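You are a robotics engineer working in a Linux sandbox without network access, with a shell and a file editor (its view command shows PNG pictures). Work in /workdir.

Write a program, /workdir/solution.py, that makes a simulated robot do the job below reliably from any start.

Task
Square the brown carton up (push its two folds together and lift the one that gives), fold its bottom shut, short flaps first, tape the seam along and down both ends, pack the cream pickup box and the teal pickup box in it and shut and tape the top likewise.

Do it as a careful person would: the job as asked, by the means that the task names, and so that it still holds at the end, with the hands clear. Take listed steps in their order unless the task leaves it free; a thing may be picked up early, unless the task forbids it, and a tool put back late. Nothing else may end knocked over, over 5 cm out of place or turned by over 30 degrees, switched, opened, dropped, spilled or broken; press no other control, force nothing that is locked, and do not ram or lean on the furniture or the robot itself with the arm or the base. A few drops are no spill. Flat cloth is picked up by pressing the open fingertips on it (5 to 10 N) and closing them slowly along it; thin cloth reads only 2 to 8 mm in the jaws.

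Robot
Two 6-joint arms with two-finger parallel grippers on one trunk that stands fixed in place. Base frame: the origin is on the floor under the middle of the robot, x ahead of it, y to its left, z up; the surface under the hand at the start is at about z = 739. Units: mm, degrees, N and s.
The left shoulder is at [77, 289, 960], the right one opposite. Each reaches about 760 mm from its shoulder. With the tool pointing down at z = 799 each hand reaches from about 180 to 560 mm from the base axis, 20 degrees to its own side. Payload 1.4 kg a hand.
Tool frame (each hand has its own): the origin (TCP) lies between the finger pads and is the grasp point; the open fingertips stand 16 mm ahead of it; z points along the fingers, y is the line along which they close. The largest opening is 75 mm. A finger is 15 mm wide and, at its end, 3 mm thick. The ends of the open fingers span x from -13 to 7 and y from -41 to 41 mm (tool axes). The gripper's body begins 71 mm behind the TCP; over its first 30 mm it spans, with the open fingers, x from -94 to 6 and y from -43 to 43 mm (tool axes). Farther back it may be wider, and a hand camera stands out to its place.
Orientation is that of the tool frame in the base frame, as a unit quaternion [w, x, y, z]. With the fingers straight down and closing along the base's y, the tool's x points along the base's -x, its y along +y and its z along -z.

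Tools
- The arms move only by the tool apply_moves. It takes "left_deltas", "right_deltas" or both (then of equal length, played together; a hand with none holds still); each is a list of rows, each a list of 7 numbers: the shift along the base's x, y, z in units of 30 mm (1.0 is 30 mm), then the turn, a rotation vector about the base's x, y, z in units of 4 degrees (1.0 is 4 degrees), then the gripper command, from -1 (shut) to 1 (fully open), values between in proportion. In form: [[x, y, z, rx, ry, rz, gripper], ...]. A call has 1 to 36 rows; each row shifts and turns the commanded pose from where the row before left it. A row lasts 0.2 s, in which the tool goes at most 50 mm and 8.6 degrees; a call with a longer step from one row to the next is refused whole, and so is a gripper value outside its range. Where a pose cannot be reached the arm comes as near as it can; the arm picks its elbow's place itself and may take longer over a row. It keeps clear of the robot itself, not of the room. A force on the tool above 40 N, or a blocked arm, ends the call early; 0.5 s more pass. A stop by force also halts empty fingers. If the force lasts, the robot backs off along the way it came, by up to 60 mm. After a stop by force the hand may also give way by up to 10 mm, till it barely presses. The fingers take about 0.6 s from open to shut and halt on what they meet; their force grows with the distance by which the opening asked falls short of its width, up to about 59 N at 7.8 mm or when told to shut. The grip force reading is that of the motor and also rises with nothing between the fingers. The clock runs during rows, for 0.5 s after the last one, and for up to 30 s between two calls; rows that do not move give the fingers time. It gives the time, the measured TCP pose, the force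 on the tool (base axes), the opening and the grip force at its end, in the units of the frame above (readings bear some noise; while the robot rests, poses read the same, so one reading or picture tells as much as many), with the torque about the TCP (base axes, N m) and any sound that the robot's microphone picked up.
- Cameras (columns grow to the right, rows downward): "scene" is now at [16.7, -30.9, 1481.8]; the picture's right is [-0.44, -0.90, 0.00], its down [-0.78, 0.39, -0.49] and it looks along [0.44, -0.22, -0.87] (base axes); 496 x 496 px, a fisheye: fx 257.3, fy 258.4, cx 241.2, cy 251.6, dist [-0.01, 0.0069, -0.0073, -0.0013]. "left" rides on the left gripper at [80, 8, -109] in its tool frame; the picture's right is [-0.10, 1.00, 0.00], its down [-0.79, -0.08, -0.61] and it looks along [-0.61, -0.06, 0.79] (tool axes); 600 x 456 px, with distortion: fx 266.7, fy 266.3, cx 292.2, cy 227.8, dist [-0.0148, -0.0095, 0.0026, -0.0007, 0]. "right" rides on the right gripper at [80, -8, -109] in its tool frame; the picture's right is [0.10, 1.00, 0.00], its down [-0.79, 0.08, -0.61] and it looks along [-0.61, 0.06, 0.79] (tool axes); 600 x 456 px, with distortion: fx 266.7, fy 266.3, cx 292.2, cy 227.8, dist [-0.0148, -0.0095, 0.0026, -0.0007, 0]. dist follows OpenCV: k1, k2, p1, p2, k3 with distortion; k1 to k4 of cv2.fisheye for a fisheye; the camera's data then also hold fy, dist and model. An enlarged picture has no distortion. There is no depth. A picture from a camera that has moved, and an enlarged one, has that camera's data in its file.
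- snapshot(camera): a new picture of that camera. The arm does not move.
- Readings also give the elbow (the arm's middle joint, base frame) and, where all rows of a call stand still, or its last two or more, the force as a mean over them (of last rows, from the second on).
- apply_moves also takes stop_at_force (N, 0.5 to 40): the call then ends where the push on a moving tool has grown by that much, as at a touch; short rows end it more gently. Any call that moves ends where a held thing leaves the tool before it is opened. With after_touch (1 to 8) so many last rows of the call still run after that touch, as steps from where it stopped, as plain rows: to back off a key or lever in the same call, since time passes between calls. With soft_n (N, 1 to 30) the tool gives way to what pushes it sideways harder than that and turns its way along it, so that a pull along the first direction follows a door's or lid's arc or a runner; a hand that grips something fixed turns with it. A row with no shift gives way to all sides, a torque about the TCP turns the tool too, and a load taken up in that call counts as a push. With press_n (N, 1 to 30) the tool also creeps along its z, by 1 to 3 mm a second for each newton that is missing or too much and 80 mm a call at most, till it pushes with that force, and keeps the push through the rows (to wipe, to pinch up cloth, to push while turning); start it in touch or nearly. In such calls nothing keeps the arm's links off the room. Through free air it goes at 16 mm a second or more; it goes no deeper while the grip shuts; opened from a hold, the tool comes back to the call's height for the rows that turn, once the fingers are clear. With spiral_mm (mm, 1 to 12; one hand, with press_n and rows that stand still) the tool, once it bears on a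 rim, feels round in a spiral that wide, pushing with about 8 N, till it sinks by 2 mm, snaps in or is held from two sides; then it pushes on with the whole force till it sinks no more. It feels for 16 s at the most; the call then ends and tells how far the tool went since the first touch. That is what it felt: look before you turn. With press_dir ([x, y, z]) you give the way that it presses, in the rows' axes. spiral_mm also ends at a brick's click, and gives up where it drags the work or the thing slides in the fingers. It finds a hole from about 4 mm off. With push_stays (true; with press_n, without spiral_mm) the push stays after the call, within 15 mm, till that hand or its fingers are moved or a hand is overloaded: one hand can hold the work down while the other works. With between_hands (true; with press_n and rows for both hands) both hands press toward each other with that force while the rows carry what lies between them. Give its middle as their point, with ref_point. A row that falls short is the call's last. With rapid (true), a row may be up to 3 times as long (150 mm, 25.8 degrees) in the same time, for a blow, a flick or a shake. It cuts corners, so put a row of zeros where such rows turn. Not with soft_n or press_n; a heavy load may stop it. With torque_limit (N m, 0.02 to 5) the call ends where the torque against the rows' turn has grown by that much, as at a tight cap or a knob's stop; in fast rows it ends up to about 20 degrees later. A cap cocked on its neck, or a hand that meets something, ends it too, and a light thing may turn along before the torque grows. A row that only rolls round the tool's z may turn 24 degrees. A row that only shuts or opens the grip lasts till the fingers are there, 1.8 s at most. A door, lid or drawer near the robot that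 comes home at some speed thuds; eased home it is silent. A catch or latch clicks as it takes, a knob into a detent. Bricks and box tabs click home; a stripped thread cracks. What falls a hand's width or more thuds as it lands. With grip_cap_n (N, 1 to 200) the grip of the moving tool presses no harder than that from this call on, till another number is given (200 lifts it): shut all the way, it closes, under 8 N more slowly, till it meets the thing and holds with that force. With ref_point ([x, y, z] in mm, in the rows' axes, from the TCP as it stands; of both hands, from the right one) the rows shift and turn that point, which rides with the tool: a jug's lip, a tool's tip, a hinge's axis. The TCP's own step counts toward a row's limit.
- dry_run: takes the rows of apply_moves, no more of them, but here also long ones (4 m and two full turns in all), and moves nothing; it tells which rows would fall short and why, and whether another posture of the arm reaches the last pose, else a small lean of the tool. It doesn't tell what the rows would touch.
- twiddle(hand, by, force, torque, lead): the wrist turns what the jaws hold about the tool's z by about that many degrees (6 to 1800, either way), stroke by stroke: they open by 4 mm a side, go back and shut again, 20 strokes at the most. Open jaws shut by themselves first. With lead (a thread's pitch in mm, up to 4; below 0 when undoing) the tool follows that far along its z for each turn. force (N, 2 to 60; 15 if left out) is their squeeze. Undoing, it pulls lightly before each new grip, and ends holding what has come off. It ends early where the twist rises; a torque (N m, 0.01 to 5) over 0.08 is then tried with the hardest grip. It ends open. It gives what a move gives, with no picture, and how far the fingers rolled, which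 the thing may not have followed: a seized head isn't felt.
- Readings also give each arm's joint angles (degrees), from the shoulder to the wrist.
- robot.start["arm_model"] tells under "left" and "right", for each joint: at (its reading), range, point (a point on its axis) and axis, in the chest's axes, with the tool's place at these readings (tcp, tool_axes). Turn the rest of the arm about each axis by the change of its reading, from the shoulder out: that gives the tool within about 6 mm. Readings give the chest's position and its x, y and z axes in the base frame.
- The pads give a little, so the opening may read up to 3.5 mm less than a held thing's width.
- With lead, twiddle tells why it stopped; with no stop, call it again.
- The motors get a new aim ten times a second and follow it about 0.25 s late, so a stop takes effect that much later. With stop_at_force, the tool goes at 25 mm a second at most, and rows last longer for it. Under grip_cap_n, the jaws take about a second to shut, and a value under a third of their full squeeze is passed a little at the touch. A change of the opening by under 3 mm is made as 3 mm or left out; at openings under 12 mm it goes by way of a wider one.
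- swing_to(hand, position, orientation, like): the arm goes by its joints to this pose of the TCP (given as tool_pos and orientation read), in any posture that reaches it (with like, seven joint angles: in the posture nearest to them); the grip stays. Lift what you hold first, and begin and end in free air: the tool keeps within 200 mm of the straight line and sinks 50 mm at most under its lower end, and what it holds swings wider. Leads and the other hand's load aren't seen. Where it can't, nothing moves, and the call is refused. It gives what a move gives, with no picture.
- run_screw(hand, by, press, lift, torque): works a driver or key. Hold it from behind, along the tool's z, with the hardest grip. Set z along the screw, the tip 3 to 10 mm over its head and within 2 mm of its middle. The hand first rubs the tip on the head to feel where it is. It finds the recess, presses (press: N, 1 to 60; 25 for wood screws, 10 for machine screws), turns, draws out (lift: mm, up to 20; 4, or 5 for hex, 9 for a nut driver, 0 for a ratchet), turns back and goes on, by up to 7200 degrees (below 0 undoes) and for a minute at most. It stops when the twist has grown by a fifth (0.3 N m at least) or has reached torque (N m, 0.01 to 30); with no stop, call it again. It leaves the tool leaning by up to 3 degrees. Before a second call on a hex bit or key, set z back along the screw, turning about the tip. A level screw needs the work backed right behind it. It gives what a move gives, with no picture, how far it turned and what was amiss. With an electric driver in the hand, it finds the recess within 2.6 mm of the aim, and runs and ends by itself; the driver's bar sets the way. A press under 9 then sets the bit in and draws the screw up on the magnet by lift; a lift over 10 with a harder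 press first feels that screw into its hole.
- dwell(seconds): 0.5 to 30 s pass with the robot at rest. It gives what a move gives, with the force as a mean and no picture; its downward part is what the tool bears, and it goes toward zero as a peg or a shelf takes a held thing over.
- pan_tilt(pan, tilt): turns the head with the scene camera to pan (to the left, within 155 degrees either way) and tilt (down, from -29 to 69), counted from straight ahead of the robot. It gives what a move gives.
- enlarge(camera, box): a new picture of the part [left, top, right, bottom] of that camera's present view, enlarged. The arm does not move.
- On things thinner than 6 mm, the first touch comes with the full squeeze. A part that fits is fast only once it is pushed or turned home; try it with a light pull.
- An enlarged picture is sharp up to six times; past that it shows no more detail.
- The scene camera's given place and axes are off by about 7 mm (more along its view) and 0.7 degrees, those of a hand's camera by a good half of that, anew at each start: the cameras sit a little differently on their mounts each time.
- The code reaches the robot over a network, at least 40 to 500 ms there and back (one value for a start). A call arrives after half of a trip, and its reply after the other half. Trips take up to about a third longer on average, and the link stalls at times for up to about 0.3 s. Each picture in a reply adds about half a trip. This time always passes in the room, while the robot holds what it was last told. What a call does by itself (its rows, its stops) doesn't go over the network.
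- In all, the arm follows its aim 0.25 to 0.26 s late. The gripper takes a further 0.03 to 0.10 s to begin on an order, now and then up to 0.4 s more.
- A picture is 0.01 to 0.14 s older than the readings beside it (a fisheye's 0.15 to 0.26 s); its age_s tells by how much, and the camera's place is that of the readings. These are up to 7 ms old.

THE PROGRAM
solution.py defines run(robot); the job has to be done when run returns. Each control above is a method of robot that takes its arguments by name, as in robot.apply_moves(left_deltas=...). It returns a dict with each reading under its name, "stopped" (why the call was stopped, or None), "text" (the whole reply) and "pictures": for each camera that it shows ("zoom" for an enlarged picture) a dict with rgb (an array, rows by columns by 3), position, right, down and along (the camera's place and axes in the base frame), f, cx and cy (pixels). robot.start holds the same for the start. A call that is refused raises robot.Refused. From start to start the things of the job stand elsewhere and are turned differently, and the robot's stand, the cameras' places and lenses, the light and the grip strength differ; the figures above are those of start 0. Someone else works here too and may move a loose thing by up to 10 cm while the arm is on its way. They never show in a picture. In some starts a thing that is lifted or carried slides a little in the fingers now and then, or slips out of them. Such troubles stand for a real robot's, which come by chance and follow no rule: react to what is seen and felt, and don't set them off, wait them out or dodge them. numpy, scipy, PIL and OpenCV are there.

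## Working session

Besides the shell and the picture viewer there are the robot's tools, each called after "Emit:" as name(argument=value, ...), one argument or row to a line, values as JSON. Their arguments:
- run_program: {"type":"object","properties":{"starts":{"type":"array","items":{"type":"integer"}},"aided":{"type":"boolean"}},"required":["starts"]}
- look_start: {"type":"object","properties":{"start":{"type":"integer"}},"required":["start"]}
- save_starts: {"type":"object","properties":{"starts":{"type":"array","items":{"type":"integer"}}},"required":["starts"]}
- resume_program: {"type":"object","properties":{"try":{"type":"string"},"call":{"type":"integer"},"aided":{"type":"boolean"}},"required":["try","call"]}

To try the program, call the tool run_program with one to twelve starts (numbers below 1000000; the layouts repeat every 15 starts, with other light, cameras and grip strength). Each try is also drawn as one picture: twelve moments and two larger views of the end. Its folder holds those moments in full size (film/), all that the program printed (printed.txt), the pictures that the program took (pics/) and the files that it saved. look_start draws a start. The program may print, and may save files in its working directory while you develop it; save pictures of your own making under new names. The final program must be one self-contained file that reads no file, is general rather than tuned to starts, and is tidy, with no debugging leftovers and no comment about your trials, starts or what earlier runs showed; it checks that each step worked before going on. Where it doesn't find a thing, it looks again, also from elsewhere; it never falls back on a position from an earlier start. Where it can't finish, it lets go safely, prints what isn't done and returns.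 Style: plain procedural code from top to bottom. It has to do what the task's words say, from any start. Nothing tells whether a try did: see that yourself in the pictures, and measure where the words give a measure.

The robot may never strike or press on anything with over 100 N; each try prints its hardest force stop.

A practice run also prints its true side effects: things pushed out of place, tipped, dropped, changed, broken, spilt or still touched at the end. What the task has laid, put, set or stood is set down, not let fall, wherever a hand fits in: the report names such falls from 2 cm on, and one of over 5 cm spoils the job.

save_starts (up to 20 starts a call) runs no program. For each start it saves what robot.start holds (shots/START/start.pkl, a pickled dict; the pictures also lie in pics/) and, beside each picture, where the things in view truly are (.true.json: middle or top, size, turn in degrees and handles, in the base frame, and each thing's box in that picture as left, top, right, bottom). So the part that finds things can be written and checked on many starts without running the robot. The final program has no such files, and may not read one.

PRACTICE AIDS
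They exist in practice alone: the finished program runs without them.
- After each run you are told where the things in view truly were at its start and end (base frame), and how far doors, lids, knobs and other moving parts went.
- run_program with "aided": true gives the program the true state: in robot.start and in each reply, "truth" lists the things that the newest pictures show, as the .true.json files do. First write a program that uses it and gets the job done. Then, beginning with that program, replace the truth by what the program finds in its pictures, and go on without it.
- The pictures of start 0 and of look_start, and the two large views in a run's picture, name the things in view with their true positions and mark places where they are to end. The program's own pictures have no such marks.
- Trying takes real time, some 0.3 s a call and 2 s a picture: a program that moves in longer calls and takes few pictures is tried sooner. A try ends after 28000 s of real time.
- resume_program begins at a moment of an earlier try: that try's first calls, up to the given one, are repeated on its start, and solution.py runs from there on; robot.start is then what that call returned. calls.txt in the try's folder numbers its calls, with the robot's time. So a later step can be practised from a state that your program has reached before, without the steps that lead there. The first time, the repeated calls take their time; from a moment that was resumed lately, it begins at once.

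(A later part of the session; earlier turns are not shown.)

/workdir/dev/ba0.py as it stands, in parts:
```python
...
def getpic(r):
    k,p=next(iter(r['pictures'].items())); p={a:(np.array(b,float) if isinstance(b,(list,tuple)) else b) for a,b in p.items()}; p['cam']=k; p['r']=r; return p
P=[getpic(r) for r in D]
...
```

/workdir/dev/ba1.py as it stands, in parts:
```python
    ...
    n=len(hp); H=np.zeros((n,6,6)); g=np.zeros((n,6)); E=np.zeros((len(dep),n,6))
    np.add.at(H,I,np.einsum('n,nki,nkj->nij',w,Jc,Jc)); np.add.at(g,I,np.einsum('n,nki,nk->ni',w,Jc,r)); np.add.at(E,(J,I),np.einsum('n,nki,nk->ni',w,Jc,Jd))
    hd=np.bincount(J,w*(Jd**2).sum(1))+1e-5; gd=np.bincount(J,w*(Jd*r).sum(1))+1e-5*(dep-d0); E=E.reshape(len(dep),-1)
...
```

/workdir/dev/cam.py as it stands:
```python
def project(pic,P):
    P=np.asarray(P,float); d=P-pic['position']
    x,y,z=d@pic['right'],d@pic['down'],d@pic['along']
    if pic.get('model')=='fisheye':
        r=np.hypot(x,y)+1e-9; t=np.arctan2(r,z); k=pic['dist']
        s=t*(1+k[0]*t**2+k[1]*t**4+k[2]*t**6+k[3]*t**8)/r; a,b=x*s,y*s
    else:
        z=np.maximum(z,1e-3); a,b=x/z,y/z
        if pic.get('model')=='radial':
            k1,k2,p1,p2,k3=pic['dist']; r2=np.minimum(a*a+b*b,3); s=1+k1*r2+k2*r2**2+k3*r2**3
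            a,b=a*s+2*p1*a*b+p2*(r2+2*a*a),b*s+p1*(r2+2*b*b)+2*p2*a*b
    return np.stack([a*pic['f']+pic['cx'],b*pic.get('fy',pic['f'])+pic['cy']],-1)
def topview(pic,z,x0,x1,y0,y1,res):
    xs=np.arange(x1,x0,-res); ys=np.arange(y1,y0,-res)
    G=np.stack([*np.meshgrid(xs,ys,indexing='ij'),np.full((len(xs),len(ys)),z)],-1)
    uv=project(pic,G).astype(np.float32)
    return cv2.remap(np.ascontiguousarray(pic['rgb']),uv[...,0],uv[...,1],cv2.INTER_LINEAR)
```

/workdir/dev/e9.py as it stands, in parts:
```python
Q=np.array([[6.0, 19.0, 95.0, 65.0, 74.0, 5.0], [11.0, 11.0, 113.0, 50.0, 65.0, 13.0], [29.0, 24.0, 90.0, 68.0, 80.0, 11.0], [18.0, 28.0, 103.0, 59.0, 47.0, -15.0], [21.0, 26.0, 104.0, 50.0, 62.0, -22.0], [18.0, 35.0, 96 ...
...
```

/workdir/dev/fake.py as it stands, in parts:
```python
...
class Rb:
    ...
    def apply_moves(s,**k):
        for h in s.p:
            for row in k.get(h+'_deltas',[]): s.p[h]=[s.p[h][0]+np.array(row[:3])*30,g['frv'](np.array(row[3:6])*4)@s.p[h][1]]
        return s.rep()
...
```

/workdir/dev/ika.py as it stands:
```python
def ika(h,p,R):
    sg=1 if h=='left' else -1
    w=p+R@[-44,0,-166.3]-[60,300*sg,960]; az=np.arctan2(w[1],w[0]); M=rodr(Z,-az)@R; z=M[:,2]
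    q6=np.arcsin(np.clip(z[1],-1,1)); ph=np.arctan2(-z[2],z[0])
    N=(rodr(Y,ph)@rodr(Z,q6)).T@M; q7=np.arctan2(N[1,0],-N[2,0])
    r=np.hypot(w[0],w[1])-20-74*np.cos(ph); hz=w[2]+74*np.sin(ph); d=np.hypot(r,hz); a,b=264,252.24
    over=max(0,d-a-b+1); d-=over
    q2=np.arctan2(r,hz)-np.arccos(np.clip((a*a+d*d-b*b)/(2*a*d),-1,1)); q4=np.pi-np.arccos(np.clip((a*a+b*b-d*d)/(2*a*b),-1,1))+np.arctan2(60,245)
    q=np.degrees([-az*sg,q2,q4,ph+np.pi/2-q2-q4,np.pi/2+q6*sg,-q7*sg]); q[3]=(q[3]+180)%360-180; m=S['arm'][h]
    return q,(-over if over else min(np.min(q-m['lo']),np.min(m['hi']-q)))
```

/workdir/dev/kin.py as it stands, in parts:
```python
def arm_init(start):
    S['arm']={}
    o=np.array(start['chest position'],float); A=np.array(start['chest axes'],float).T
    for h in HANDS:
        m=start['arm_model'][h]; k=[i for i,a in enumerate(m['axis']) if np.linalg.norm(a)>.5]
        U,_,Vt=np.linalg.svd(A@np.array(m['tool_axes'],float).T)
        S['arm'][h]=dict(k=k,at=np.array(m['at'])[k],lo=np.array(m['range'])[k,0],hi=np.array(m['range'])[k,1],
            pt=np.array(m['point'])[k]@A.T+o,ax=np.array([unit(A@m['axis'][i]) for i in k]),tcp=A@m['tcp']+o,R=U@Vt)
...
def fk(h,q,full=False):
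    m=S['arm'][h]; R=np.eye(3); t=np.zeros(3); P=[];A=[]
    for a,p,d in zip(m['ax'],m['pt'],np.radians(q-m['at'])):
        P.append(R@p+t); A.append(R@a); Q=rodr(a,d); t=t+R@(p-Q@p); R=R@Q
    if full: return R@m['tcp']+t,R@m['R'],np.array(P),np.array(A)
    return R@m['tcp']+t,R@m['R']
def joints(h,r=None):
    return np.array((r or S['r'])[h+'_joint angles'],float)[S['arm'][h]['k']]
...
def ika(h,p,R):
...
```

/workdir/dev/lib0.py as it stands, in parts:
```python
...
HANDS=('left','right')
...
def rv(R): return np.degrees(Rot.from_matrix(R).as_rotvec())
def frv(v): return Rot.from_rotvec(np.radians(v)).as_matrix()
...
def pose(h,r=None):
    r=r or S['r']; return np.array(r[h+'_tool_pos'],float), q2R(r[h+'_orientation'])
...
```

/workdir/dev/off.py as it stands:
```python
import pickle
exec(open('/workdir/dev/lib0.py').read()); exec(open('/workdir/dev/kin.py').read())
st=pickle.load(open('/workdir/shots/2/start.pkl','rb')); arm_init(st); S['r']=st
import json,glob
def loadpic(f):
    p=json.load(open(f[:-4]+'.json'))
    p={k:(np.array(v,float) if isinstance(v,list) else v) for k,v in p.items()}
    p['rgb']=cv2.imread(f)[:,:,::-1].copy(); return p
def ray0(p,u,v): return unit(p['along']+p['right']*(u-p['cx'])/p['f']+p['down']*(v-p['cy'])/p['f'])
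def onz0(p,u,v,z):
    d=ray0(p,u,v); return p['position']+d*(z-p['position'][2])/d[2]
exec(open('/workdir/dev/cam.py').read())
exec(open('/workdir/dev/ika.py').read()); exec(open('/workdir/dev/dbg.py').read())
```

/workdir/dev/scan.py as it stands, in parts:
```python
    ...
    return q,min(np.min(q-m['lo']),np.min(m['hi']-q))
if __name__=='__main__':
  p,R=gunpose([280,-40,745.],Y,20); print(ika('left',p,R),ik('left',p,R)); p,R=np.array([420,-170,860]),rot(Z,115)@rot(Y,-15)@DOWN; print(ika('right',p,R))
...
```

```bash
cd /workdir/dev; cat > ba2.py <<'E'
import sys
exec(open('/workdir/dev/off.py').read()); np.set_printoptions(precision=2)
from scipy.optimize import least_squares
def grav(h,q):
    p,R,P,A=fk(h,q,True); M=[((P[1]+P[2])/2,12,1),((P[2]+P[3])/2,9,2),(P[4],4,3),(p+R@[-44,0,-130],3.5,4),(p+R@[-35,0,-80],6,5)]
    return np.array([sum(np.cross(A[j],c-P[j])@-Z*w/1000 for c,w,k in M if k>=j) for j in range(6)])
for s in ('13','7','2'):
    st,out,o=pickle.load(open('/tmp/bb%s.pkl'%s,'rb')); arm_init(st)
    T=[grav(d[0],d[1]) for d in out]; DQ=[np.sign(d[1]-(out[i-2][1] if i>1 else [-30,10,80,70,90,0])) for i,d in enumerate(out)]
    Ls=[np.linalg.cholesky(np.linalg.inv(np.linalg.inv(d[6]+np.diag([1e-3]*3+[1]*3))+np.diag([.3]*3+[.001]*3)**2)).T for d in out]
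    def f(z,mode,raw=False):
        r=[]
        for d,t,dq,L in zip(out,T,DQ,Ls):
            h,q,(p,R),C,RC,x,H=d; k=12*(h=='right'); e=z[k:k+6]+mode[0]*z[31:37]*t+mode[1]*z[37:43]*np.tanh(t/.15)+mode[2]*z[43:49]*dq
            p0,R0=fk(h,q); p1,R1=fk(h,q+e); Q=R1@R0.T; c=p+p1-p0+Q@(C-p)+R1@z[k+6:k+9]; Q=frv(R1@z[k+9:k+12])@Q
            G=frv(z[27:30]); c=o+(G@(c-o)+z[24:27])*(1+z[30]/100); Q=G@Q
            e=np.r_[c-C,np.radians(rv(Q))]-x; r.append(e if raw else L@e)
        return np.array(r) if raw else np.r_[np.concatenate(r),z/np.r_[[3]*6,[2.5]*3,[.3]*3,[3]*6,[2.5]*3,[.3]*3,[6]*3,[.5]*3,5,[3]*18]]
    for mode in ((0,0,0),(1,0,0),(1,1,0),(1,1,1)):
        R=least_squares(f,np.zeros(49),args=(mode,),loss='soft_l1',max_nfev=8); z=R.x; e=f(z,mode,True)
        print(s,mode,'cost %.0f'%R.cost,np.median(abs(e[:,:3]),0),np.degrees(np.median(abs(e[:,3:]),0)))
        if mode[1]: print('   off',z[:6],z[12:18],'flex',z[31:37],'bl',z[37:43],'dir',z[43:49],'\n   scene',z[24:31],'mount',z[6:12],z[18:24])
E
python3 ba2.py
```

```text
13 (0, 0, 0) cost 420 [1.08 1.04 0.83] [0.09 0.15 0.14]
13 (1, 0, 0) cost 566 [1.58 1.23 1.19] [0.2  0.14 0.15]
13 (1, 1, 0) cost 873 [2.5  1.98 2.08] [0.37 0.2  0.12]
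   off [ 0.15 -0.02  0.08 -0.06  0.7  -0.64] [ 0.36 -0.12  0.05  0.07  0.55 -0.29] flex [-0.   -0.17  0.38 -0.04  0.14  0.01] bl [-0.   -0.14  0.13  0.06  0.4   0.07] dir [0. 0. 0. 0. 0. 0.] 
   scene [-0.06  0.09 -0.01  0.83  0.09  0.13  0.08] mount [ 0.04  0.1  -0.   -0.42  0.03  0.44] [ 0.09  0.14  0.02  0.17  0.14 -0.59]
13 (1, 1, 1) cost 831 [2.37 2.18 2.1 ] [0.35 0.19 0.1 ]
   off [ 0.18 -0.05  0.07 -0.05  0.68 -0.67] [ 0.36 -0.09  0.05  0.06  0.55 -0.31] flex [ 0.   -0.17  0.37 -0.06  0.16  0.01] bl [-0.   -0.14  0.12  0.02  0.46  0.06] dir [-0.13  0.04  0.03 -0.08  0.   -0.04] 
   scene [-0.07  0.09 -0.01  0.8   0.14  0.16  0.07] mount [ 0.04  0.1  -0.01 -0.43  0.    0.44] [ 0.08  0.13  0.01  0.18  0.1  -0.6 ]
7 (0, 0, 0) cost 425 [0.7  1.05 0.85] [0.14 0.17 0.21]
7 (1, 0, 0) cost 1275 [3.29 2.72 1.55] [0.54 0.79 0.37]
7 (1, 1, 0) cost 1242 [3.53 2.72 1.53] [0.6  0.77 0.44]
   off [-0.48  0.3   0.12  0.3  -0.36  0.07] [-0.6  -0.22 -0.07  0.24  0.15  1.06] flex [ 0.    0.08  0.15  0.18 -0.05 -0.01] bl [-0.    0.08  0.05  0.3  -0.17 -0.07] dir [0. 0. 0. 0. 0. 0.] 
   scene [ 0.07  0.1   0.09  0.27 -0.53 -0.43 -0.16] mount [-0.05 -0.03 -0.04  0.44  0.19 -0.  ] [ 0.05  0.11 -0.05  0.1  -0.19  0.82]
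7 (1, 1, 1) cost 860 [2.72 2.08 1.01] [0.3  0.42 0.23]
   off [-0.61  0.39  0.12  0.49 -0.74 -0.01] [-0.57 -0.27 -0.05  0.28  0.31  1.37] flex [ 0.    0.08  0.14  0.19 -0.03 -0.01] bl [-0.    0.11  0.07  0.29 -0.08 -0.09] dir [-0.12 -0.03  0.01 -0.06 -0.1  -0.1 ] 
   scene [ 0.08  0.17  0.13  0.34 -0.62 -0.51 -0.24] mount [-0.07 -0.03 -0.08  0.59  0.31  0.06] [ 0.11  0.19 -0.04  0.21 -0.25  0.93]
2 (0, 0, 0) cost 428 [0.8  0.89 0.89] [0.18 0.26 0.19]
2 (1, 0, 0) cost 748 [1.24 1.8  1.42] [0.45 0.22 0.17]
2 (1, 1, 0) cost 746 [1.31 2.27 1.54] [0.47 0.24 0.19]
   off [ 0.84 -0.51  0.58  0.7   3.25 -1.57] [-0.83  0.19  0.03  2.04 -0.73 -1.07] flex [-0.    0.11 -0.    0.36  0.2  -0.02] bl [ 0.   -0.32  0.61  0.4   0.37 -0.16] dir [0. 0. 0. 0. 0. 0.] 
   scene [-0.05 -0.24  0.58 -0.56 -1.17  0.33 -0.76] mount [ 0.31  0.19 -0.18 -1.34 -0.01  1.14] [-0.1  -0.38 -0.57 -0.49  0.64 -0.19]
2 (1, 1, 1) cost 760 [1.54 1.82 1.38] [0.31 0.38 0.15]
   off [ 0.77 -0.55  0.49  0.77  3.16 -1.7 ] [-0.96  0.05  0.05  2.06 -0.69 -1.17] flex [-0.    0.14 -0.02  0.39  0.16 -0.01] bl [-0.   -0.5   0.54  0.36  0.28 -0.05] dir [-0.07  0.04  0.1   0.02 -0.05 -0.05] 
   scene [-0.07 -0.26  0.65 -0.48 -1.15  0.34 -0.71] mount [ 0.28  0.23 -0.2  -1.28  0.02  1.18] [ 0.01 -0.42 -0.64 -0.5   0.57 -0.23]
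```

```bash
cd /workdir/dev; python3 - <<'E'
s=open('ba2.py').read()
s=s.replace("R=least_squares(f,np.zeros(49),args=(mode,),loss='soft_l1',max_nfev=8); z=R.x; e=f(z,mode,True)","""z=np.zeros(49)
        for it in range(12):
            r=f(z,mode)
            if it in(0,2): Jm=np.array([(f(z+1e-3*u,mode)-r)/1e-3 for u in np.eye(49)]).T
            w=1/(1+(r/2)**2*(it>1))**.5; w[-49:]=1; z=z-np.linalg.lstsq(Jm*w[:,None],r*w,rcond=None)[0]
        e=f(z,mode,True); cost=((r*w)**2).sum()""").replace('R.cost','cost')
open('ba2.py','w').write(s)
E
python3 ba2.py
```

```text
13 (0, 0, 0) cost 397 [0.59 0.69 0.55] [0.08 0.13 0.12]
13 (1, 0, 0) cost 333 [0.57 0.75 0.38] [0.05 0.12 0.14]
13 (1, 1, 0) cost 310 [0.48 0.68 0.33] [0.05 0.09 0.13]
   off [ 0.05 -0.02  0.36  0.32  0.81 -1.21] [ 0.56  0.35 -0.14  0.42  0.79 -0.79] flex [-0.    0.05 -0.02  0.44  0.56  0.12] bl [-0.    0.34  0.22  0.22  0.08  0.37] dir [0. 0. 0. 0. 0. 0.] 
   scene [-13.01   0.37  -2.03   0.77  -0.97  -0.08   0.13] mount [ 3.41  2.97 -1.01 -0.06 -0.32 -0.07] [ 3.02  5.19 -1.7   0.19 -0.   -0.18]
13 (1, 1, 1) cost 166 [0.41 0.27 0.42] [0.05 0.06 0.04]
   off [ 0.14  0.19  0.13  0.29  0.89 -1.23] [ 0.48  0.43 -0.15  0.3   0.79 -0.84] flex [ 0.    0.03 -0.01  0.33  0.42  0.05] bl [-0.    0.63 -0.02  0.19  0.12 -0.05] dir [-0.15 -0.04 -0.02 -0.03 -0.   -0.04] 
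   scene [-13.62   0.74  -1.89   0.73  -0.86  -0.02   0.16] mount [ 3.65  2.78 -2.27 -0.04 -0.34 -0.07] [ 3.18  5.26 -2.95  0.18 -0.02 -0.18]
7 (0, 0, 0) cost 414 [0.47 0.89 0.64] [0.08 0.12 0.17]
7 (1, 0, 0) cost 337 [0.45 0.67 0.51] [0.06 0.1  0.13]
7 (1, 1, 0) cost 322 [0.46 0.73 0.52] [0.06 0.09 0.13]
   off [-1.98 -0.05  0.48  2.71 -2.07 -1.1 ] [ 1.08 -0.36  0.35  0.19  0.07  3.28] flex [ 0.    0.07  0.02  0.44  0.79 -0.01] bl [ 0.   -0.41  0.83  0.22  0.07  0.19] dir [0. 0. 0. 0. 0. 0.] 
   scene [ 0.11  0.58  2.7   0.07 -1.06 -1.35  0.76] mount [-0.33 -0.23  1.95 -0.04  0.23  0.02] [-0.69 -0.34  2.74  0.06 -0.08  0.03]
7 (1, 1, 1) cost 159 [0.28 0.34 0.43] [0.06 0.07 0.03]
   off [-2.03  0.26  0.37  2.65 -2.17 -1.15] [ 1.13 -0.17  0.21  0.28  0.11  3.25] flex [-0.    0.04  0.02  0.31  0.45  0.06] bl [-0.    0.09  0.58  0.18  0.15 -0.14] dir [-0.17 -0.04 -0.01 -0.04 -0.03 -0.04] 
   scene [-2.42 -0.65  2.42  0.14 -1.16 -1.31  0.81] mount [-0.08 -0.36  0.53 -0.1   0.18  0.02] [-0.72 -0.27  1.67  0.07 -0.14  0.04]
2 (0, 0, 0) cost 409 [0.64 0.8  0.81] [0.09 0.18 0.16]
2 (1, 0, 0) cost 353 [0.38 0.92 0.59] [0.08 0.09 0.15]
2 (1, 1, 0) cost 339 [0.44 0.91 0.58] [0.08 0.11 0.15]
   off [ 2.09 -0.32  0.07  0.79  3.29 -1.59] [-0.76  0.09  0.11  2.22 -0.75 -1.56] flex [-0.    0.08  0.07  0.35  0.34 -0.06] bl [-0.   -0.24  0.19  0.26  0.15  0.3 ] dir [0. 0. 0. 0. 0. 0.] 
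   scene [-0.51  2.81 12.71 -0.25 -0.52  0.05  1.42] mount [ 1.01  2.07  0.46 -0.31 -0.4  -0.04] [-0.35  0.18 -2.15 -0.25  0.14 -0.02]
2 (1, 1, 1) cost 216 [0.37 0.59 0.52] [0.08 0.09 0.07]
   off [ 1.98 -0.2   0.04  0.76  3.3  -1.74] [-0.71  0.18 -0.08  2.36 -0.75 -1.58] flex [-0.    0.07  0.05  0.37  0.15 -0.19] bl [-0.   -0.01 -0.04  0.17  0.21 -0.12] dir [-0.16 -0.05  0.02 -0.01 -0.   -0.04] 
   scene [-0.99  2.85 11.8  -0.27 -0.42 -0.01  1.38] mount [ 1.38  1.7  -1.37 -0.37 -0.36 -0.03] [-0.33  0.21 -3.07 -0.24  0.12 -0.02]
```

```bash
cd /workdir/dev
cat > /tmp/a.py <<'E'
exec(open('/workdir/dev/off.py').read()); np.set_printoptions(precision=2)
exec(open('/workdir/dev/ba2.py').read().split('for s in')[0])
for s in ('13','7','2'):
    st,out,o=pickle.load(open('/tmp/bb%s.pkl'%s,'rb')); arm_init(st); LG=pickle.load(open('/workdir/runs/036_start%s/log.pkl'%s,'rb'))[-23:]
    print(st['chest position'],st['chest axes'])
    for h in HANDS:
        qc=np.array([ika(h,*l[0][h][:2])[0] for l in LG]); qr=np.array([ika(h,*pose(h,l[1]))[0] for l in LG]); qj=np.array([joints(h,l[1]) for l in LG])
        dq=np.diff(qc,axis=0); e=(qc-qr)[1:]; R=[]
        for j in range(6):
            m=abs(dq[:,j])>2.5; A=np.c_[np.sign(dq[m,j]),np.ones(m.sum())]; x=np.linalg.lstsq(A,e[m,j],rcond=None)[0]; R.append([*x,(e[m,j]-A@x).std()])
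        R=np.array(R); print(s,h,'lag',R[:,0],'bias',R[:,1],'sd',R[:,2]); print('    ik-q',(qr-qj).mean(0),(qr-qj).std(0),'fk',np.abs([fk(h,q)[0]-pose(h,l[1])[0] for q,l in zip(qj,LG)]).max(0))
print(np.array([grav('left',q) for q in qc[:3]])); print(st['arm_model']['left'])
E
python3 /tmp/a.py
```

```text
[-0.0, -0.2, 960.0] [[1.0, 0.0, 0.0], [0.0, 1.0, 0.0], [0.0, 0.0, 1.0]]
13 left lag [0.21 0.73 0.6  0.44 0.51 0.4 ] bias [ 0.08 -0.12 -0.13 -0.03 -0.01  0.09] sd [0.07 0.16 0.22 0.19 0.13 0.2 ]
    ik-q [-0.    0.01 -0.03  0.01  0.01  0.  ] [0.04 0.05 0.07 0.09 0.05 0.07] fk [0.54 0.57 0.49]
13 right lag [0.28 0.71 0.49 0.46 0.44 0.35] bias [-0.04  0.   -0.01 -0.11 -0.06 -0.11] sd [0.1  0.19 0.27 0.3  0.23 0.17]
    ik-q [0.01 0.02 0.   0.   0.01 0.01] [0.04 0.05 0.08 0.09 0.05 0.06] fk [0.58 0.68 0.53]
[0.0, 0.0, 960.0] [[1.0, 0.0, 0.0], [0.0, 1.0, 0.0], [0.0, 0.0, 1.0]]
7 left lag [0.33 0.71 0.58 0.43 0.44 0.49] bias [-0.02 -0.19 -0.06 -0.09 -0.1   0.08] sd [0.18 0.24 0.36 0.31 0.14 0.18]
    ik-q [ 0.01  0.01 -0.03  0.02  0.    0.02] [0.04 0.05 0.07 0.09 0.05 0.05] fk [0.53 0.47 0.45]
7 right lag [0.32 0.66 0.66 0.43 0.56 0.42] bias [ 0.03 -0.1  -0.21  0.17 -0.08  0.  ] sd [0.12 0.27 0.39 0.38 0.17 0.17]
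    ik-q [-0.01 -0.01 -0.02  0.01  0.    0.  ] [0.03 0.05 0.07 0.07 0.05 0.05] fk [0.45 0.38 0.45]
[0.1, -0.1, 960.0] [[1.0, -0.0002, 0.0], [0.0002, 1.0, 0.0], [0.0, 0.0, 1.0]]
2 left lag [0.31 0.6  0.6  0.45 0.54 0.29] bias [-0.03  0.08 -0.46  0.17  0.   -0.02] sd [0.13 0.19 0.37 0.36 0.15 0.19]
    ik-q [-0.   -0.    0.   -0.01  0.    0.  ] [0.04 0.05 0.06 0.06 0.06 0.06] fk [0.66 0.62 0.37]
2 right lag [0.26 0.74 0.42 0.33 0.54 0.35] bias [ 0.05 -0.14  0.   -0.1   0.02  0.01] sd [0.16 0.25 0.37 0.37 0.14 0.19]
    ik-q [-0.   -0.   -0.01  0.01 -0.   -0.01] [0.04 0.06 0.07 0.07 0.05 0.05] fk [0.4  0.65 0.52]
[[ 0.    6.38  5.07  0.66  0.   -0.  ]
 [ 0.    7.05  4.6   0.13  0.18 -0.01]
 [ 0.    5.97  4.53  0.27  0.28 -0.02]]
{'at': [-36.35, 5.27, 0.0, 89.81, 84.56, 90.69, -36.22], 'range': [[-148.0, 173.0], [-88.0, 118.0], [0.0, 0.0], [2.0, 175.0], [-88.0, 88.0], [2.0, 178.0], [-118.0, 118.0]], 'point': [[60.0, 300.0, -40.9], [76.1, 311.8, 0.0], [76.1, 311.8, 0.0], [95.6, 326.2, 262.9], [296.5, 474.0, 301.0], [328.7, 497.7, 227.2], [296.8, 474.8, 191.7]], 'axis': [[0.0, 0.0, -1.0], [-0.5927, 0.8054, 0.0], [0.0, 0.0, 0.0], [-0.5927, 0.8054, 0.0], [-0.5927, 0.8054, 0.0], [0.8054, 0.5927, 0.0064], [0.002, -0.0135, 0.9999]], 'slides': [False, False, False, False, False, False, False], 'tcp': [252.5, 476.4, 60.8], 'tool_axes': [[-1.0, -0.0023, 0.002], [-0.0023, 0.9999, 0.0135], [-0.002, 0.0135, -0.9999]]}
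```

```bash
mkdir -p /workdir/src; cd /workdir/src; cat > a_arm.py <<'E'
"""Erects a flat carton, tapes its bottom, packs two boxes in it and tapes its top.

Units are mm, degrees, N and s. Poses are true poses in the base frame unless they are called readings.
"""
import cv2
import numpy as np
from scipy.spatial.transform import Rotation

X, Y, Z = np.eye(3)
HANDS = ("left", "right")
SIDE = {"left": 1, "right": -1}

# Joints: azimuth, shoulder, elbow, wrist pitch, wrist yaw, roll.
LOW = np.array([-140, -88, 16, -88, -88, -118.0])
HIGH = np.array([140, 118, 175, 88, 88, 118.0])
GIVE = np.degrees(1 / np.array([80, 80, 80, 10, 10, 10.0]))   # degrees per N m
STICTION = np.array([0.28, 0.7, 0.55, 0.43, 0.5, 0.38])       # degrees by which a joint trails its command
WRIST = np.array([-44, 0, -166.3])                            # in the tool frame
TIP = np.array([-3, 0, 16.0])
NO_PUSH = np.zeros(6)

world = {}
arms = {}


class Failed(Exception):
    """A step could not be done."""


# ---------------------------------------------------------------- geometry

def unit(v):
    v = np.asarray(v, float)
    return v / np.linalg.norm(v, axis=-1, keepdims=True)


def norm(v):
    return np.linalg.norm(v, axis=-1)


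def sin(a):
    return np.sin(np.radians(a))


def cos(a):
    return np.cos(np.radians(a))


def wrap(a, period=360):
    return (a + period / 2) % period - period / 2


def heading(a):
    return np.array([cos(a), sin(a), 0.0])


def azimuth(v):
    return float(np.degrees(np.arctan2(v[1], v[0])))


def turn(vector):
    return Rotation.from_rotvec(np.radians(vector)).as_matrix()


def turn_of(matrix):
    return np.degrees(Rotation.from_matrix(matrix).as_rotvec())


def frame(z, x):
    """Tool axes with the fingers along z and the camera toward x."""
    z = unit(z)
    x = unit(x - z * (x @ z))
    return np.column_stack([x, np.cross(z, x), z])


def leaning(toward, tilt):
    """Tool axes with the fingers tilted from straight down toward a level direction, the camera underneath."""
    return frame(toward * sin(tilt) - Z * cos(tilt), -toward * cos(tilt) - Z * sin(tilt))


# ---------------------------------------------------------------- the arms' model

def forward(hand, q):
    """The tool's position and axes, and a point and the axis of each joint."""
    base = world["chest"] + [60, 300 * SIDE[hand], 0]
    out, across = heading(q[0]), heading(q[0] + 90)
    bend, pitch = q[1] + q[2], q[1] + q[2] + q[3] - 90
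    shoulder = base + 20 * out
    elbow = shoulder + 264 * (out * sin(q[1]) + Z * cos(q[1]))
    forearm = elbow + out * (245 * sin(bend) - 60 * cos(bend)) + Z * (245 * cos(bend) + 60 * sin(bend))
    ahead, up = out * cos(pitch) - Z * sin(pitch), out * sin(pitch) + Z * cos(pitch)
    wrist = forearm + 74 * ahead
    z, side = ahead * cos(q[4]) + across * sin(q[4]), across * cos(q[4]) - ahead * sin(q[4])
    axes = np.column_stack([side * sin(q[5]) - up * cos(q[5]), side * cos(q[5]) + up * sin(q[5]), z])
    return (wrist - axes @ WRIST, axes, np.array([base, shoulder, elbow, forearm, wrist, wrist]),
            np.array([Z, across, across, across, up, z]))


def inverse(hand, p, axes):
    """The joint angles for a pose, and how far they are from their limits (below 0: out of reach)."""
    wrist = p + axes @ WRIST - world["chest"] - [60, 300 * SIDE[hand], 0]
    az = azimuth(wrist)
    local = turn(-az * Z) @ axes
    yaw = np.degrees(np.arcsin(np.clip(local[1, 2], -1, 1)))
    pitch = np.degrees(np.arctan2(-local[2, 2], local[0, 2]))
    x = (turn(pitch * Y) @ turn(yaw * Z)).T @ local[:, 0]
    r, height = np.hypot(wrist[0], wrist[1]) - 20 - 74 * cos(pitch), wrist[2] + 74 * sin(pitch)
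    upper, lower = 264, np.hypot(245, 60)
    d = np.clip(np.hypot(r, height), 30, upper + lower - 1)
    shoulder = np.degrees(np.arctan2(r, height) - np.arccos((upper ** 2 + d * d - lower ** 2) / (2 * upper * d)))
    elbow = 180 + np.degrees(np.arctan2(60, 245) - np.arccos((upper ** 2 + lower ** 2 - d * d) / (2 * upper * lower)))
    q = np.array([az, shoulder, elbow, wrap(pitch + 90 - shoulder - elbow), yaw, np.degrees(np.arctan2(x[1], -x[2]))])
    beyond = np.hypot(r, height) - d
    return q, -beyond if beyond > 0 else min((q - LOW).min(), (HIGH - q).min())


def torques(hand, q, push):
    """The joint torques that the arm's weight puts on it, and those that a push and the load in the hand call for."""
    p, axes, points, pins = forward(hand, q)
    masses = [((points[1] + points[2]) / 2, 12, 1), ((points[2] + points[3]) / 2, 9, 2), (points[4], 4, 3),
              (p + axes @ [-44, 0, -130], 3.5, 4), (p + axes @ [-35, 0, -80], 6, 5)]
    levers = np.cross(pins, Z)
    own = sum(((at - points) * levers).sum(1) * weight * (np.arange(6) <= link) for at, weight, link in masses)
    weight, at = arms[hand]["load"]
    asked = np.cross(pins, p - points) @ push[:3] + pins @ push[3:] - ((p + axes @ at - points) * levers).sum(1) * weight
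    return own / 1000, asked / 1000


def flex(torque):
    """How far the links lie past their motors under these torques."""
    return 0.07 * GIVE * torque + 0.17 * np.tanh(torque / 0.15)


def reading(hand):
    w, x, y, z = world["reply"][hand + "_orientation"]
    return np.array(world["reply"][hand + "_tool_pos"], float), Rotation.from_quat([x, y, z, w]).as_matrix()


def gap(hand):
    return world["reply"][hand + "_finger_gap"]


def strain(hand):
    """The torques that the soft joints bear, told from how far they stand off their commands."""
    arm = arms[hand]
    return (inverse(hand, *arm["command"])[0] - inverse(hand, *reading(hand))[0] - arm["lag"]) / GIVE


def where(hand, at=None):
    """The tool's true pose, or the true place of a point of it."""
    q = inverse(hand, *reading(hand))[0]
    p, axes = forward(hand, q + arms[hand]["offset"] + flex(torques(hand, q, NO_PUSH)[0] - strain(hand)))[:2]
    return (p, axes) if at is None else p + axes @ at


def pushing(hand, at=TIP):
    """The force with which a point of the tool presses on something."""
    q = inverse(hand, *reading(hand))[0]
    p, axes, points, pins = forward(hand, q)
    trust = GIVE / STICTION
    levers = np.cross(pins, p + axes @ at - points) / 1000
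    return np.linalg.lstsq(levers * trust[:, None], (strain(hand) - torques(hand, q, NO_PUSH)[1]) * trust, rcond=None)[0]


# ---------------------------------------------------------------- moving

def aim(place, axes, opening=None, force=(0, 0, 0), at=TIP):
    """A waypoint: the tool's point `at` is at `place` and presses with `force`; the jaws stand `opening` apart."""
    lever = axes @ at
    return np.asarray(place, float) - lever, axes, opening, np.r_[force, np.cross(lever, force)]


def shifted(hand, shift=(0, 0, 0), opening=None):
    """A waypoint without a push, beside the last one."""
    p, axes = arms[hand]["goal"][:2]
    return p + shift, axes, opening, NO_PUSH


def margin(hand, waypoints):
    return min(inverse(hand, *w[:2])[1] for w in waypoints)


def command_for(hand, p, axes, push, held_strain):
    """The command that brings the tool truly to a pose, allowing for offsets, softness and friction."""
    arm = arms[hand]
    q = inverse(hand, p, axes)[0]
    own, asked = torques(hand, q, push)
    if held_strain is not None:
        asked = held_strain
    motor = q - arm["offset"] - flex(own - asked)
    arm["lag"] = np.clip(arm["lag"] + 2 * (motor - arm["motor"]), -STICTION, STICTION)
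    arm["motor"] = motor
    return forward(hand, np.clip(motor + GIVE * asked + arm["lag"], LOW + 1, HIGH - 1))[:2]


def send(rows):
    """Plays rows of apply_moves. Returns whether all of them ran."""
    for first in range(0, len(next(iter(rows.values()))), 36):
        part = {hand: np.array(rows[hand][first:first + 36]) for hand in rows}
        reply = world["reply"] = world["robot"].apply_moves(**{hand + "_deltas": part[hand].tolist() for hand in part})
        cut = bool(reply["stopped"]) or "out of reach" in reply["text"] or "would meet" in reply["text"]
        for hand in part:
            p, axes = arms[hand]["command"]
            for row in part[hand]:
                p, axes = p + row[:3] * 30, turn(row[3:6] * 4) @ axes
            arms[hand]["command"] = p, axes
            if cut:
                take_stock(hand)
        if cut:
            return False
    return True


def take_stock(hand):
    """Starts the bookkeeping of a hand afresh from its readings."""
    arm = arms[hand]
    arm.update(command=reading(hand), lag=np.zeros(6), motor=inverse(hand, *reading(hand))[0])
    arm["goal"] = (*where(hand), arm["goal"][2], NO_PUSH)


def move(left=None, right=None, speed=150, rate=36, firm=0):
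    """Takes the hands through waypoints in step. With firm, they keep up the push that they meet, up to that force."""
    paths = {hand: path if isinstance(path, list) else [path] for hand, path in zip(HANDS, (left, right)) if path}
    held = {hand: strain(hand) * min(1, firm / (norm(pushing(hand)) + 0.01)) if firm else None for hand in paths}
    last = {hand: arms[hand]["command"] for hand in paths}
    rows = {hand: [] for hand in paths}
    for i in range(max(len(path) for path in paths.values())):
        legs = {}
        for hand, path in paths.items():
            a, b = arms[hand]["goal"], path[min(i, len(path) - 1)]
            b = arms[hand]["goal"] = (b[0], b[1], a[2] if b[2] is None else b[2], b[3])
            legs[hand] = a, b, turn_of(b[1] @ a[1].T)
        count = max(1 + int(5 * max(norm(b[0] - a[0]) / speed, norm(twist) / rate)) for a, b, twist in legs.values())
        for s in np.arange(1, count + 1) / count:
            steps = {}
            for hand, (a, b, twist) in legs.items():
                p, axes = command_for(hand, a[0] + s * (b[0] - a[0]), turn(s * twist) @ a[1], a[3] + s * (b[3] - a[3]), held[hand])
                steps[hand] = np.r_[(p - last[hand][0]) / 30, turn_of(axes @ last[hand][1].T) / 4]
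                last[hand] = p, axes
            parts = max(1 + int(max(norm(step[:3]) / 1.6, norm(step[3:]) / 2.1)) for step in steps.values())
            for hand, step in steps.items():
                rows[hand] += [np.r_[step / parts, np.clip(legs[hand][1][2] / 37.5 - 1, -1, 1)]] * parts
    return send(rows)


def move_both(pairs, **how):
    return move([pair[0] for pair in pairs], [pair[1] for pair in pairs], **how)


def by_joints(hand, waypoint):
    """Waypoints that lead from the last one to this one with all joints turning evenly."""
    a, b = inverse(hand, *arms[hand]["goal"][:2])[0], inverse(hand, *waypoint[:2])[0]
    return [(*forward(hand, a + (b - a) * s)[:2], waypoint[2], NO_PUSH) for s in (0.2, 0.4, 0.6, 0.8)] + [waypoint]


def posture(hand, q, opening=0):
    """The waypoint at the left arm's joint angles q, mirrored for the right arm."""
    side = SIDE[hand]
    return (*forward(hand, np.array(q, float) * [side, 1, 1, 1, side, side])[:2], opening, NO_PUSH)


def park(*hands):
    """Takes hands that are in free air out to the sides, and corrects the bookkeeping of their commands there."""
    move(**{hand: by_joints(hand, posture(hand, (30, 10, 80, 70, 0, 0), None)) for hand in hands}, speed=220, rate=42)
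    for hand in hands:
        arm = arms[hand]
        (p, axes), (due, due_axes) = reading(hand), forward(hand, arm["motor"])[:2]
        if norm(p - due) > 4 or norm(turn_of(axes @ due_axes.T)) > 1.2:
            arm["command"] = arm["command"][0] + p - due, axes @ due_axes.T @ arm["command"][1]


def wait(seconds):
    world["reply"] = world["robot"].dwell(seconds=seconds)


def set_up(robot):
    world.update(robot=robot, reply=robot.start, chest=np.array(robot.start["chest position"], float))
    for hand in HANDS:
        arms[hand] = {"offset": np.zeros(6), "mount": np.zeros(6), "load": (0, TIP), "goal": (None, None, gap(hand))}
        take_stock(hand)


E
cat > b_cam.py <<'E'
# ---------------------------------------------------------------- cameras

def picture(reply):
    """The one picture of a reply, with its camera as given."""
    given = next(iter(reply["pictures"].values()))
    u, _, v = np.linalg.svd(np.column_stack([given["right"], given["down"], given["along"]]))
    return {"rgb": np.ascontiguousarray(given["rgb"]), "place": np.array(given["position"], float), "axes": u @ v,
            "focal": np.array([given["f"], given.get("fy", given["f"])]), "middle": np.array([given["cx"], given["cy"]]),
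            "model": given.get("model"), "dist": given.get("dist")}


def project(pic, points):
    local = (points - pic["place"]) @ pic["axes"]
    x, y, z = local[..., 0], local[..., 1], local[..., 2]
    if pic["model"] == "fisheye":
        r = np.hypot(x, y) + 1e-9
        angle = np.arctan2(r, z)
        scale = angle * np.polyval([*pic["dist"][::-1], 1], angle ** 2) / r
        x, y = x * scale, y * scale
    else:
        x, y = x / np.maximum(z, 1e-3), y / np.maximum(z, 1e-3)
        if pic["model"] == "radial":
            k1, k2, p1, p2, k3 = pic["dist"]
            r2 = np.minimum(x * x + y * y, 3)
            scale = np.polyval([k3, k2, k1, 1], r2)
            x, y = x * scale + 2 * p1 * x * y + p2 * (r2 + 2 * x * x), y * scale + p1 * (r2 + 2 * y * y) + 2 * p2 * x * y
    return np.stack([x, y], -1) * pic["focal"] + pic["middle"]


def sample(image, pixels):
    pixels = pixels.astype(np.float32)
    return cv2.remap(image, pixels[..., 0], pixels[..., 1], cv2.INTER_LINEAR)


def sheet(corner, across, down, width, height):
    """A grid of points on a plane."""
    return corner + np.arange(width)[None, :, None] * across + np.arange(height)[:, None, None] * down


def head_corrected(pic, error):
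    return {**pic, "place": pic["place"] + error[:3], "axes": turn(error[3:]) @ pic["axes"]}


def hand_corrected(pic, offset, mount):
    """A hand's picture with its camera put where it truly was."""
    hand, q = pic["hand"], pic["joints"]
    (p0, axes0), (p1, axes1) = forward(hand, q)[:2], forward(hand, q + offset + pic["flex"])[:2]
    return {**pic, "place": p1 + axes1 @ (axes0.T @ (pic["place"] - p0) + mount[:3]),
            "axes": axes1 @ turn(mount[3:]) @ axes0.T @ pic["axes"]}


def look(at, radius):
    """An enlarged picture from the head of what lies within a radius of a place."""
    wide = world["wide"]
    half = np.degrees(np.arctan(radius / norm(at - wide["place"]))) * np.radians(wide["focal"][0])
    middle = np.clip(project(wide, np.array(at, float)), half, wide["rgb"].shape[0] - half - 1)
    box = np.r_[middle - half, middle + half].astype(int).tolist()
    return head_corrected(picture(world["robot"].enlarge(camera="scene", box=box)), world["head error"])


def look_from(hand):
    q = inverse(hand, *reading(hand))[0]
    pic = {**picture(world["robot"].snapshot(camera=hand)), "hand": hand, "joints": q,
           "flex": flex(torques(hand, q, NO_PUSH)[0] - strain(hand)) - [0.16 * arms[hand]["lag"][0] / STICTION[0], 0, 0, 0, 0, 0]}
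    return pic


# ---------------------------------------------------------------- calibration

def features(pic, plane):
    """Upright SIFT features of a picture laid on a plane: their places on it, their pixels and their descriptors."""
    pixels = project(pic, sheet(*plane))
    grey = cv2.cvtColor(pic["rgb"], cv2.COLOR_RGB2GRAY)
    free = np.full(grey.shape, 255, np.uint8)
    if "hand" in pic:
        cv2.fillPoly(free, [np.array([(290, 180), (390, 320), (470, 330), (470, 456), (110, 456), (110, 330), (190, 320)])], 0)
    flat, sift = sample(grey, pixels), cv2.SIFT_create(contrastThreshold=0.02)
    found = sift.detect(flat, cv2.erode(sample(free, pixels), np.ones((9, 9), np.uint8)))
    found = list({k.pt: cv2.KeyPoint(*k.pt, k.size, 0, k.response, k.octave) for k in found if k.size < 20}.values())
    if not found:
        return np.zeros((0, 3)), np.zeros((0, 2)), np.zeros((0, 128))
    found, descriptors = sift.compute(flat, found)
    places = plane[0] + np.array([k.pt for k in found]) @ np.array(plane[1:3])
    return places, project(pic, places), descriptors


def match(heads, views):
    """Features of the head's pictures, and their sightings in the hands' pictures as (view, feature, column, row)."""
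    slope = unit([0.25, 0, 1])
    planes = [(np.array([800, 600, 750.0]), -Y, -X, 1300, 650), (np.array([620, 350, 740]) + slope * 380, -Y, -slope, 700, 480)]
    eye, points, sightings = heads[0]["place"], [], []
    for plane in planes:
        places, _, known = (np.vstack(part) for part in zip(*(features(pic, plane) for pic in heads)))
        for i, view in enumerate(views):
            seen, pixels, descriptors = features(view, plane)
            unlike = np.sqrt(np.maximum(0, (descriptors ** 2).sum(1)[:, None] + (known ** 2).sum(1) - 2 * descriptors @ known.T))
            off_plane = abs(unit(seen - view["place"]) @ unit(np.cross(places - eye, view["place"] - eye)).T)
            unlike[(off_plane > 0.16) | (norm(seen[:, None] - places) > 170)] = 1e4
            for row, pixel in zip(unlike, pixels):
                j = row.argmin()
                if row[j] < 230 and row[j] < 0.75 * row[norm(places - places[j]) > 4].min():
                    sightings.append((i, len(points) + j, *pixel))
        points += list(places)
    return np.array(points), np.array(sightings)


def adjust(eye, views, points, sightings):
    """Fits joint offsets, camera mounts and feature depths to the sightings. Returns the errors and the sure features."""
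    view = sightings[:, 0].astype(int)
    used, point = np.unique(sightings[:, 1].astype(int), return_inverse=True)
    rays, guess = unit(points[used] - eye), norm(points[used] - eye)
    spread = np.array(([1.5, 0.4, 0.4, 2, 2, 2] + [2.3] * 3 + [0.23] * 3) * 2 + [5, 4, 6] + [0.5] * 3)

    def places(errors, depth):
        return eye + errors[24:27] + rays @ turn(errors[27:]).T * depth[:, None]

    def misses(errors, depth):
        spots, result = places(errors, depth), np.zeros((len(view), 2))
        for i, pic in enumerate(views):
            own = errors[12 * HANDS.index(pic["hand"]):]
            result[view == i] = project(hand_corrected(pic, own[:6], own[6:12]), spots[point[view == i]])
        return np.clip(result - sightings[:, 2:], -300, 300)

    errors, depth = np.zeros(30), guess.copy()
    for scale in np.repeat([25, 10, 4, 2, 1.2], 4):
        miss = misses(errors, depth)
        weight = 1 / (1 + (norm(miss) / scale) ** 2) ** 2 / scale ** 2
        weight *= np.minimum(1, 25 / (np.bincount(view, weight) * scale ** 2 + 1))[view]
        by_error = np.stack([(misses(errors + step * 1e-3, depth) - miss) * 1e3 for step in np.eye(30)], -1)
        by_depth = (misses(errors, depth + 1e-3) - miss) * 1e3
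        link = np.zeros((len(depth), 30))
        np.add.at(link, point, np.einsum("n,nki,nk->ni", weight, by_error, by_depth))
        firmness = np.bincount(point, weight * (by_depth ** 2).sum(1)) + 1e-5
        pull = np.bincount(point, weight * (by_depth * miss).sum(1)) + 1e-5 * (depth - guess)
        normal = np.einsum("n,nki,nkj->ij", weight, by_error, by_error) + np.diag(spread ** -2.0) - link.T @ (link / firmness[:, None])
        slope = np.einsum("n,nki,nk->i", weight, by_error, miss) + errors / spread ** 2 - link.T @ (pull / firmness)
        step = -np.linalg.solve(normal, slope)
        errors, depth = errors + step, depth + np.clip(-(pull + link @ step) / firmness, -60, 60)
    good = norm(misses(errors, depth)) < 2
    return errors, places(errors, depth)[np.bincount(point, good) >= 2], np.bincount(view, good, len(views))


E
cat > ../dev/off2.py <<'E'
import pickle,sys,glob,json,time
for f in sorted(glob.glob('/workdir/src/[a-y]_*.py')): exec(open(f).read())
np.set_printoptions(precision=1,suppress=True,linewidth=200)
class _R: start=pickle.load(open('/workdir/shots/7/start.pkl','rb'))
set_up(_R)
E
cat > ../dev/ba3.py <<'E'
exec(open('/workdir/dev/off2.py').read()); np.set_printoptions(precision=2)
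DATA={}
for s in ('13','7','2'):
    st,D=pickle.load(open('/workdir/runs/036_start%s/cal.pkl'%s,'rb')); LG=pickle.load(open('/workdir/runs/036_start%s/log.pkl'%s,'rb'))[-23:]
    heads=[picture(r) for r in D[1:3]]; views=[]
    for i in range(22):
        for k,h in enumerate(HANDS):
            world['reply']=LG[i][1]; q0=inverse(h,*reading(h))[0]; world['reply']=LG[i+1][1]; q=inverse(h,*reading(h))[0]
            views.append({**picture(D[4+3*i+k]),'hand':h,'joints':q,'flex':flex(torques(h,q,NO_PUSH)[0])-[.16*np.sign(q[0]-q0[0]),0,0,0,0,0]})
    DATA[s]=(heads,views,*match(heads,views),[t['foot_top_z'][0] for t in D[0]['truth'] if 'cream' in t['name']])
pickle.dump(DATA,open('/tmp/DATA.pkl','wb'))
E
cat > ../dev/ba4.py <<'E'
exec(open('/workdir/dev/off2.py').read()); np.set_printoptions(precision=1)
DATA=pickle.load(open('/tmp/DATA.pkl','rb'))
TP=[(h,inverse(h,np.array([390,60*SIDE[h],z]),leaning(heading(-a*SIDE[h]),t))[0]) for h in HANDS for z,a,t in((750,40,5),(900,90,50),(800,60,80),(850,0,30))]
def tips(e,eye): return np.array([turn(e[27:]).T@(forward(h,q+e[12*(h=='right'):][:6])[0]-eye-e[24:27]) for h,q in TP])
def solve(s,sub):
    heads,views,pts,sg,zt=DATA[s]; idx=[2*i+k for i in sub for k in(0,1)]; m=np.isin(sg[:,0],idx); g=sg[m].copy(); g[:,0]=[idx.index(int(i)) for i in g[:,0]]
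    e,P,n=adjust(heads[0]['place'],[views[i] for i in idx],pts,g); return e,P,n,tips(e,heads[0]['place'])
if __name__=='__main__':
  F={s:solve(s,range(22)) for s in DATA}
  for s in F: print(s,F[s][0],DATA[s][4],np.histogram(F[s][1][:,2],np.arange(720,770,3))[0])
  pickle.dump(F,open('/tmp/F.pkl','wb'))
  for sub in ([2,5,8,12,14,17,20],[0,2,7,12,15,19,21],[2,7,9,12,15,19],[2,8,12,20],[0,2,4,7,9,12,14,17,19,21]):
    o=[]
    for s in DATA:
        e,P,n,T=solve(s,sub); o.append((norm(T-F[s][3]).max().round(1),(e-F[s][0])[24:27]))
    print(sub,o)
E
cd ../dev; python3 ba3.py; time python3 ba4.py
```

```text
13 [-0.2  0.2 -0.4  0.5  0.9  1.3  2.7  3.3 -2.   0.  -0.2 -0.1  0.5  0.3 -0.5  0.5 -0.9 -0.9  3.   4.9 -2.   0.1 -0.  -0.1 10.3 -2.1  0.2 -0.7  0.5  0. ] [733.0] [  0   4   6   8   3   8  10   4   1   0   1   1   3  15  78 120]
7 [ 2.3  0.4  0.5  2.7 -2.1  1.2  0.3  0.5 -0.7  0.1  0.3  0.   1.3  0.   0.1  0.3 -0.3  3.2 -0.5 -0.3  1.8  0.1 -0.1  0.   0.9  2.7 -2.5 -0.3  1.   1.5] [738.0] [ 0  0  0  6  4 10  4  5  5  0  1  2  1  3  1 78]
2 [ -2.2  -0.1  -0.4   0.9   3.6   1.7   1.7   2.3  -0.6  -0.2  -0.4  -0.   -0.9   0.3  -0.4   2.4   0.7  -1.6   0.4  -0.2  -2.3  -0.3   0.   -0.    0.3  -3.2 -12.7   0.4   0.3  -0.2] [742.0] [ 0  0  0  1  4  6  9  4  5 11  1  1  1  1  1  6]
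[2, 5, 8, 12, 14, 17, 20] [(np.float64(1.7), array([-0.2,  1.5,  0. ])), (np.float64(2.1), array([ 0.9,  1.4, -1.3])), (np.float64(2.6), array([3.2, 2.9, 4.9]))]
[0, 2, 7, 12, 15, 19, 21] [(np.float64(4.3), array([-0. , -1.4, -3. ])), (np.float64(2.2), array([-0.4, -1.7, -1.2])), (np.float64(1.2), array([1.3, 1.2, 0.6]))]
[2, 7, 9, 12, 15, 19] [(np.float64(6.1), array([-0.2, -1.5, -4.3])), (np.float64(2.5), array([ 0.3, -0.9, -0.1])), (np.float64(2.3), array([0.9, 1.4, 0. ]))]
[2, 8, 12, 20] [(np.float64(7.1), array([-0.1, -1.2, -6. ])), (np.float64(2.9), array([-2.1, -0.9, -0.8])), (np.float64(2.5), array([2.4, 2.5, 1.6]))]
[0, 2, 4, 7, 9, 12, 14, 17, 19, 21] [(np.float64(1.7), array([-0.3, -1.2, -1.6])), (np.float64(0.6), array([-0.3, -0.9, -1.3])), (np.float64(1.6), array([3.3, 0.4, 1.6]))]
real	0m38.932s
user	0m41.869s
sys	0m0.133s
```

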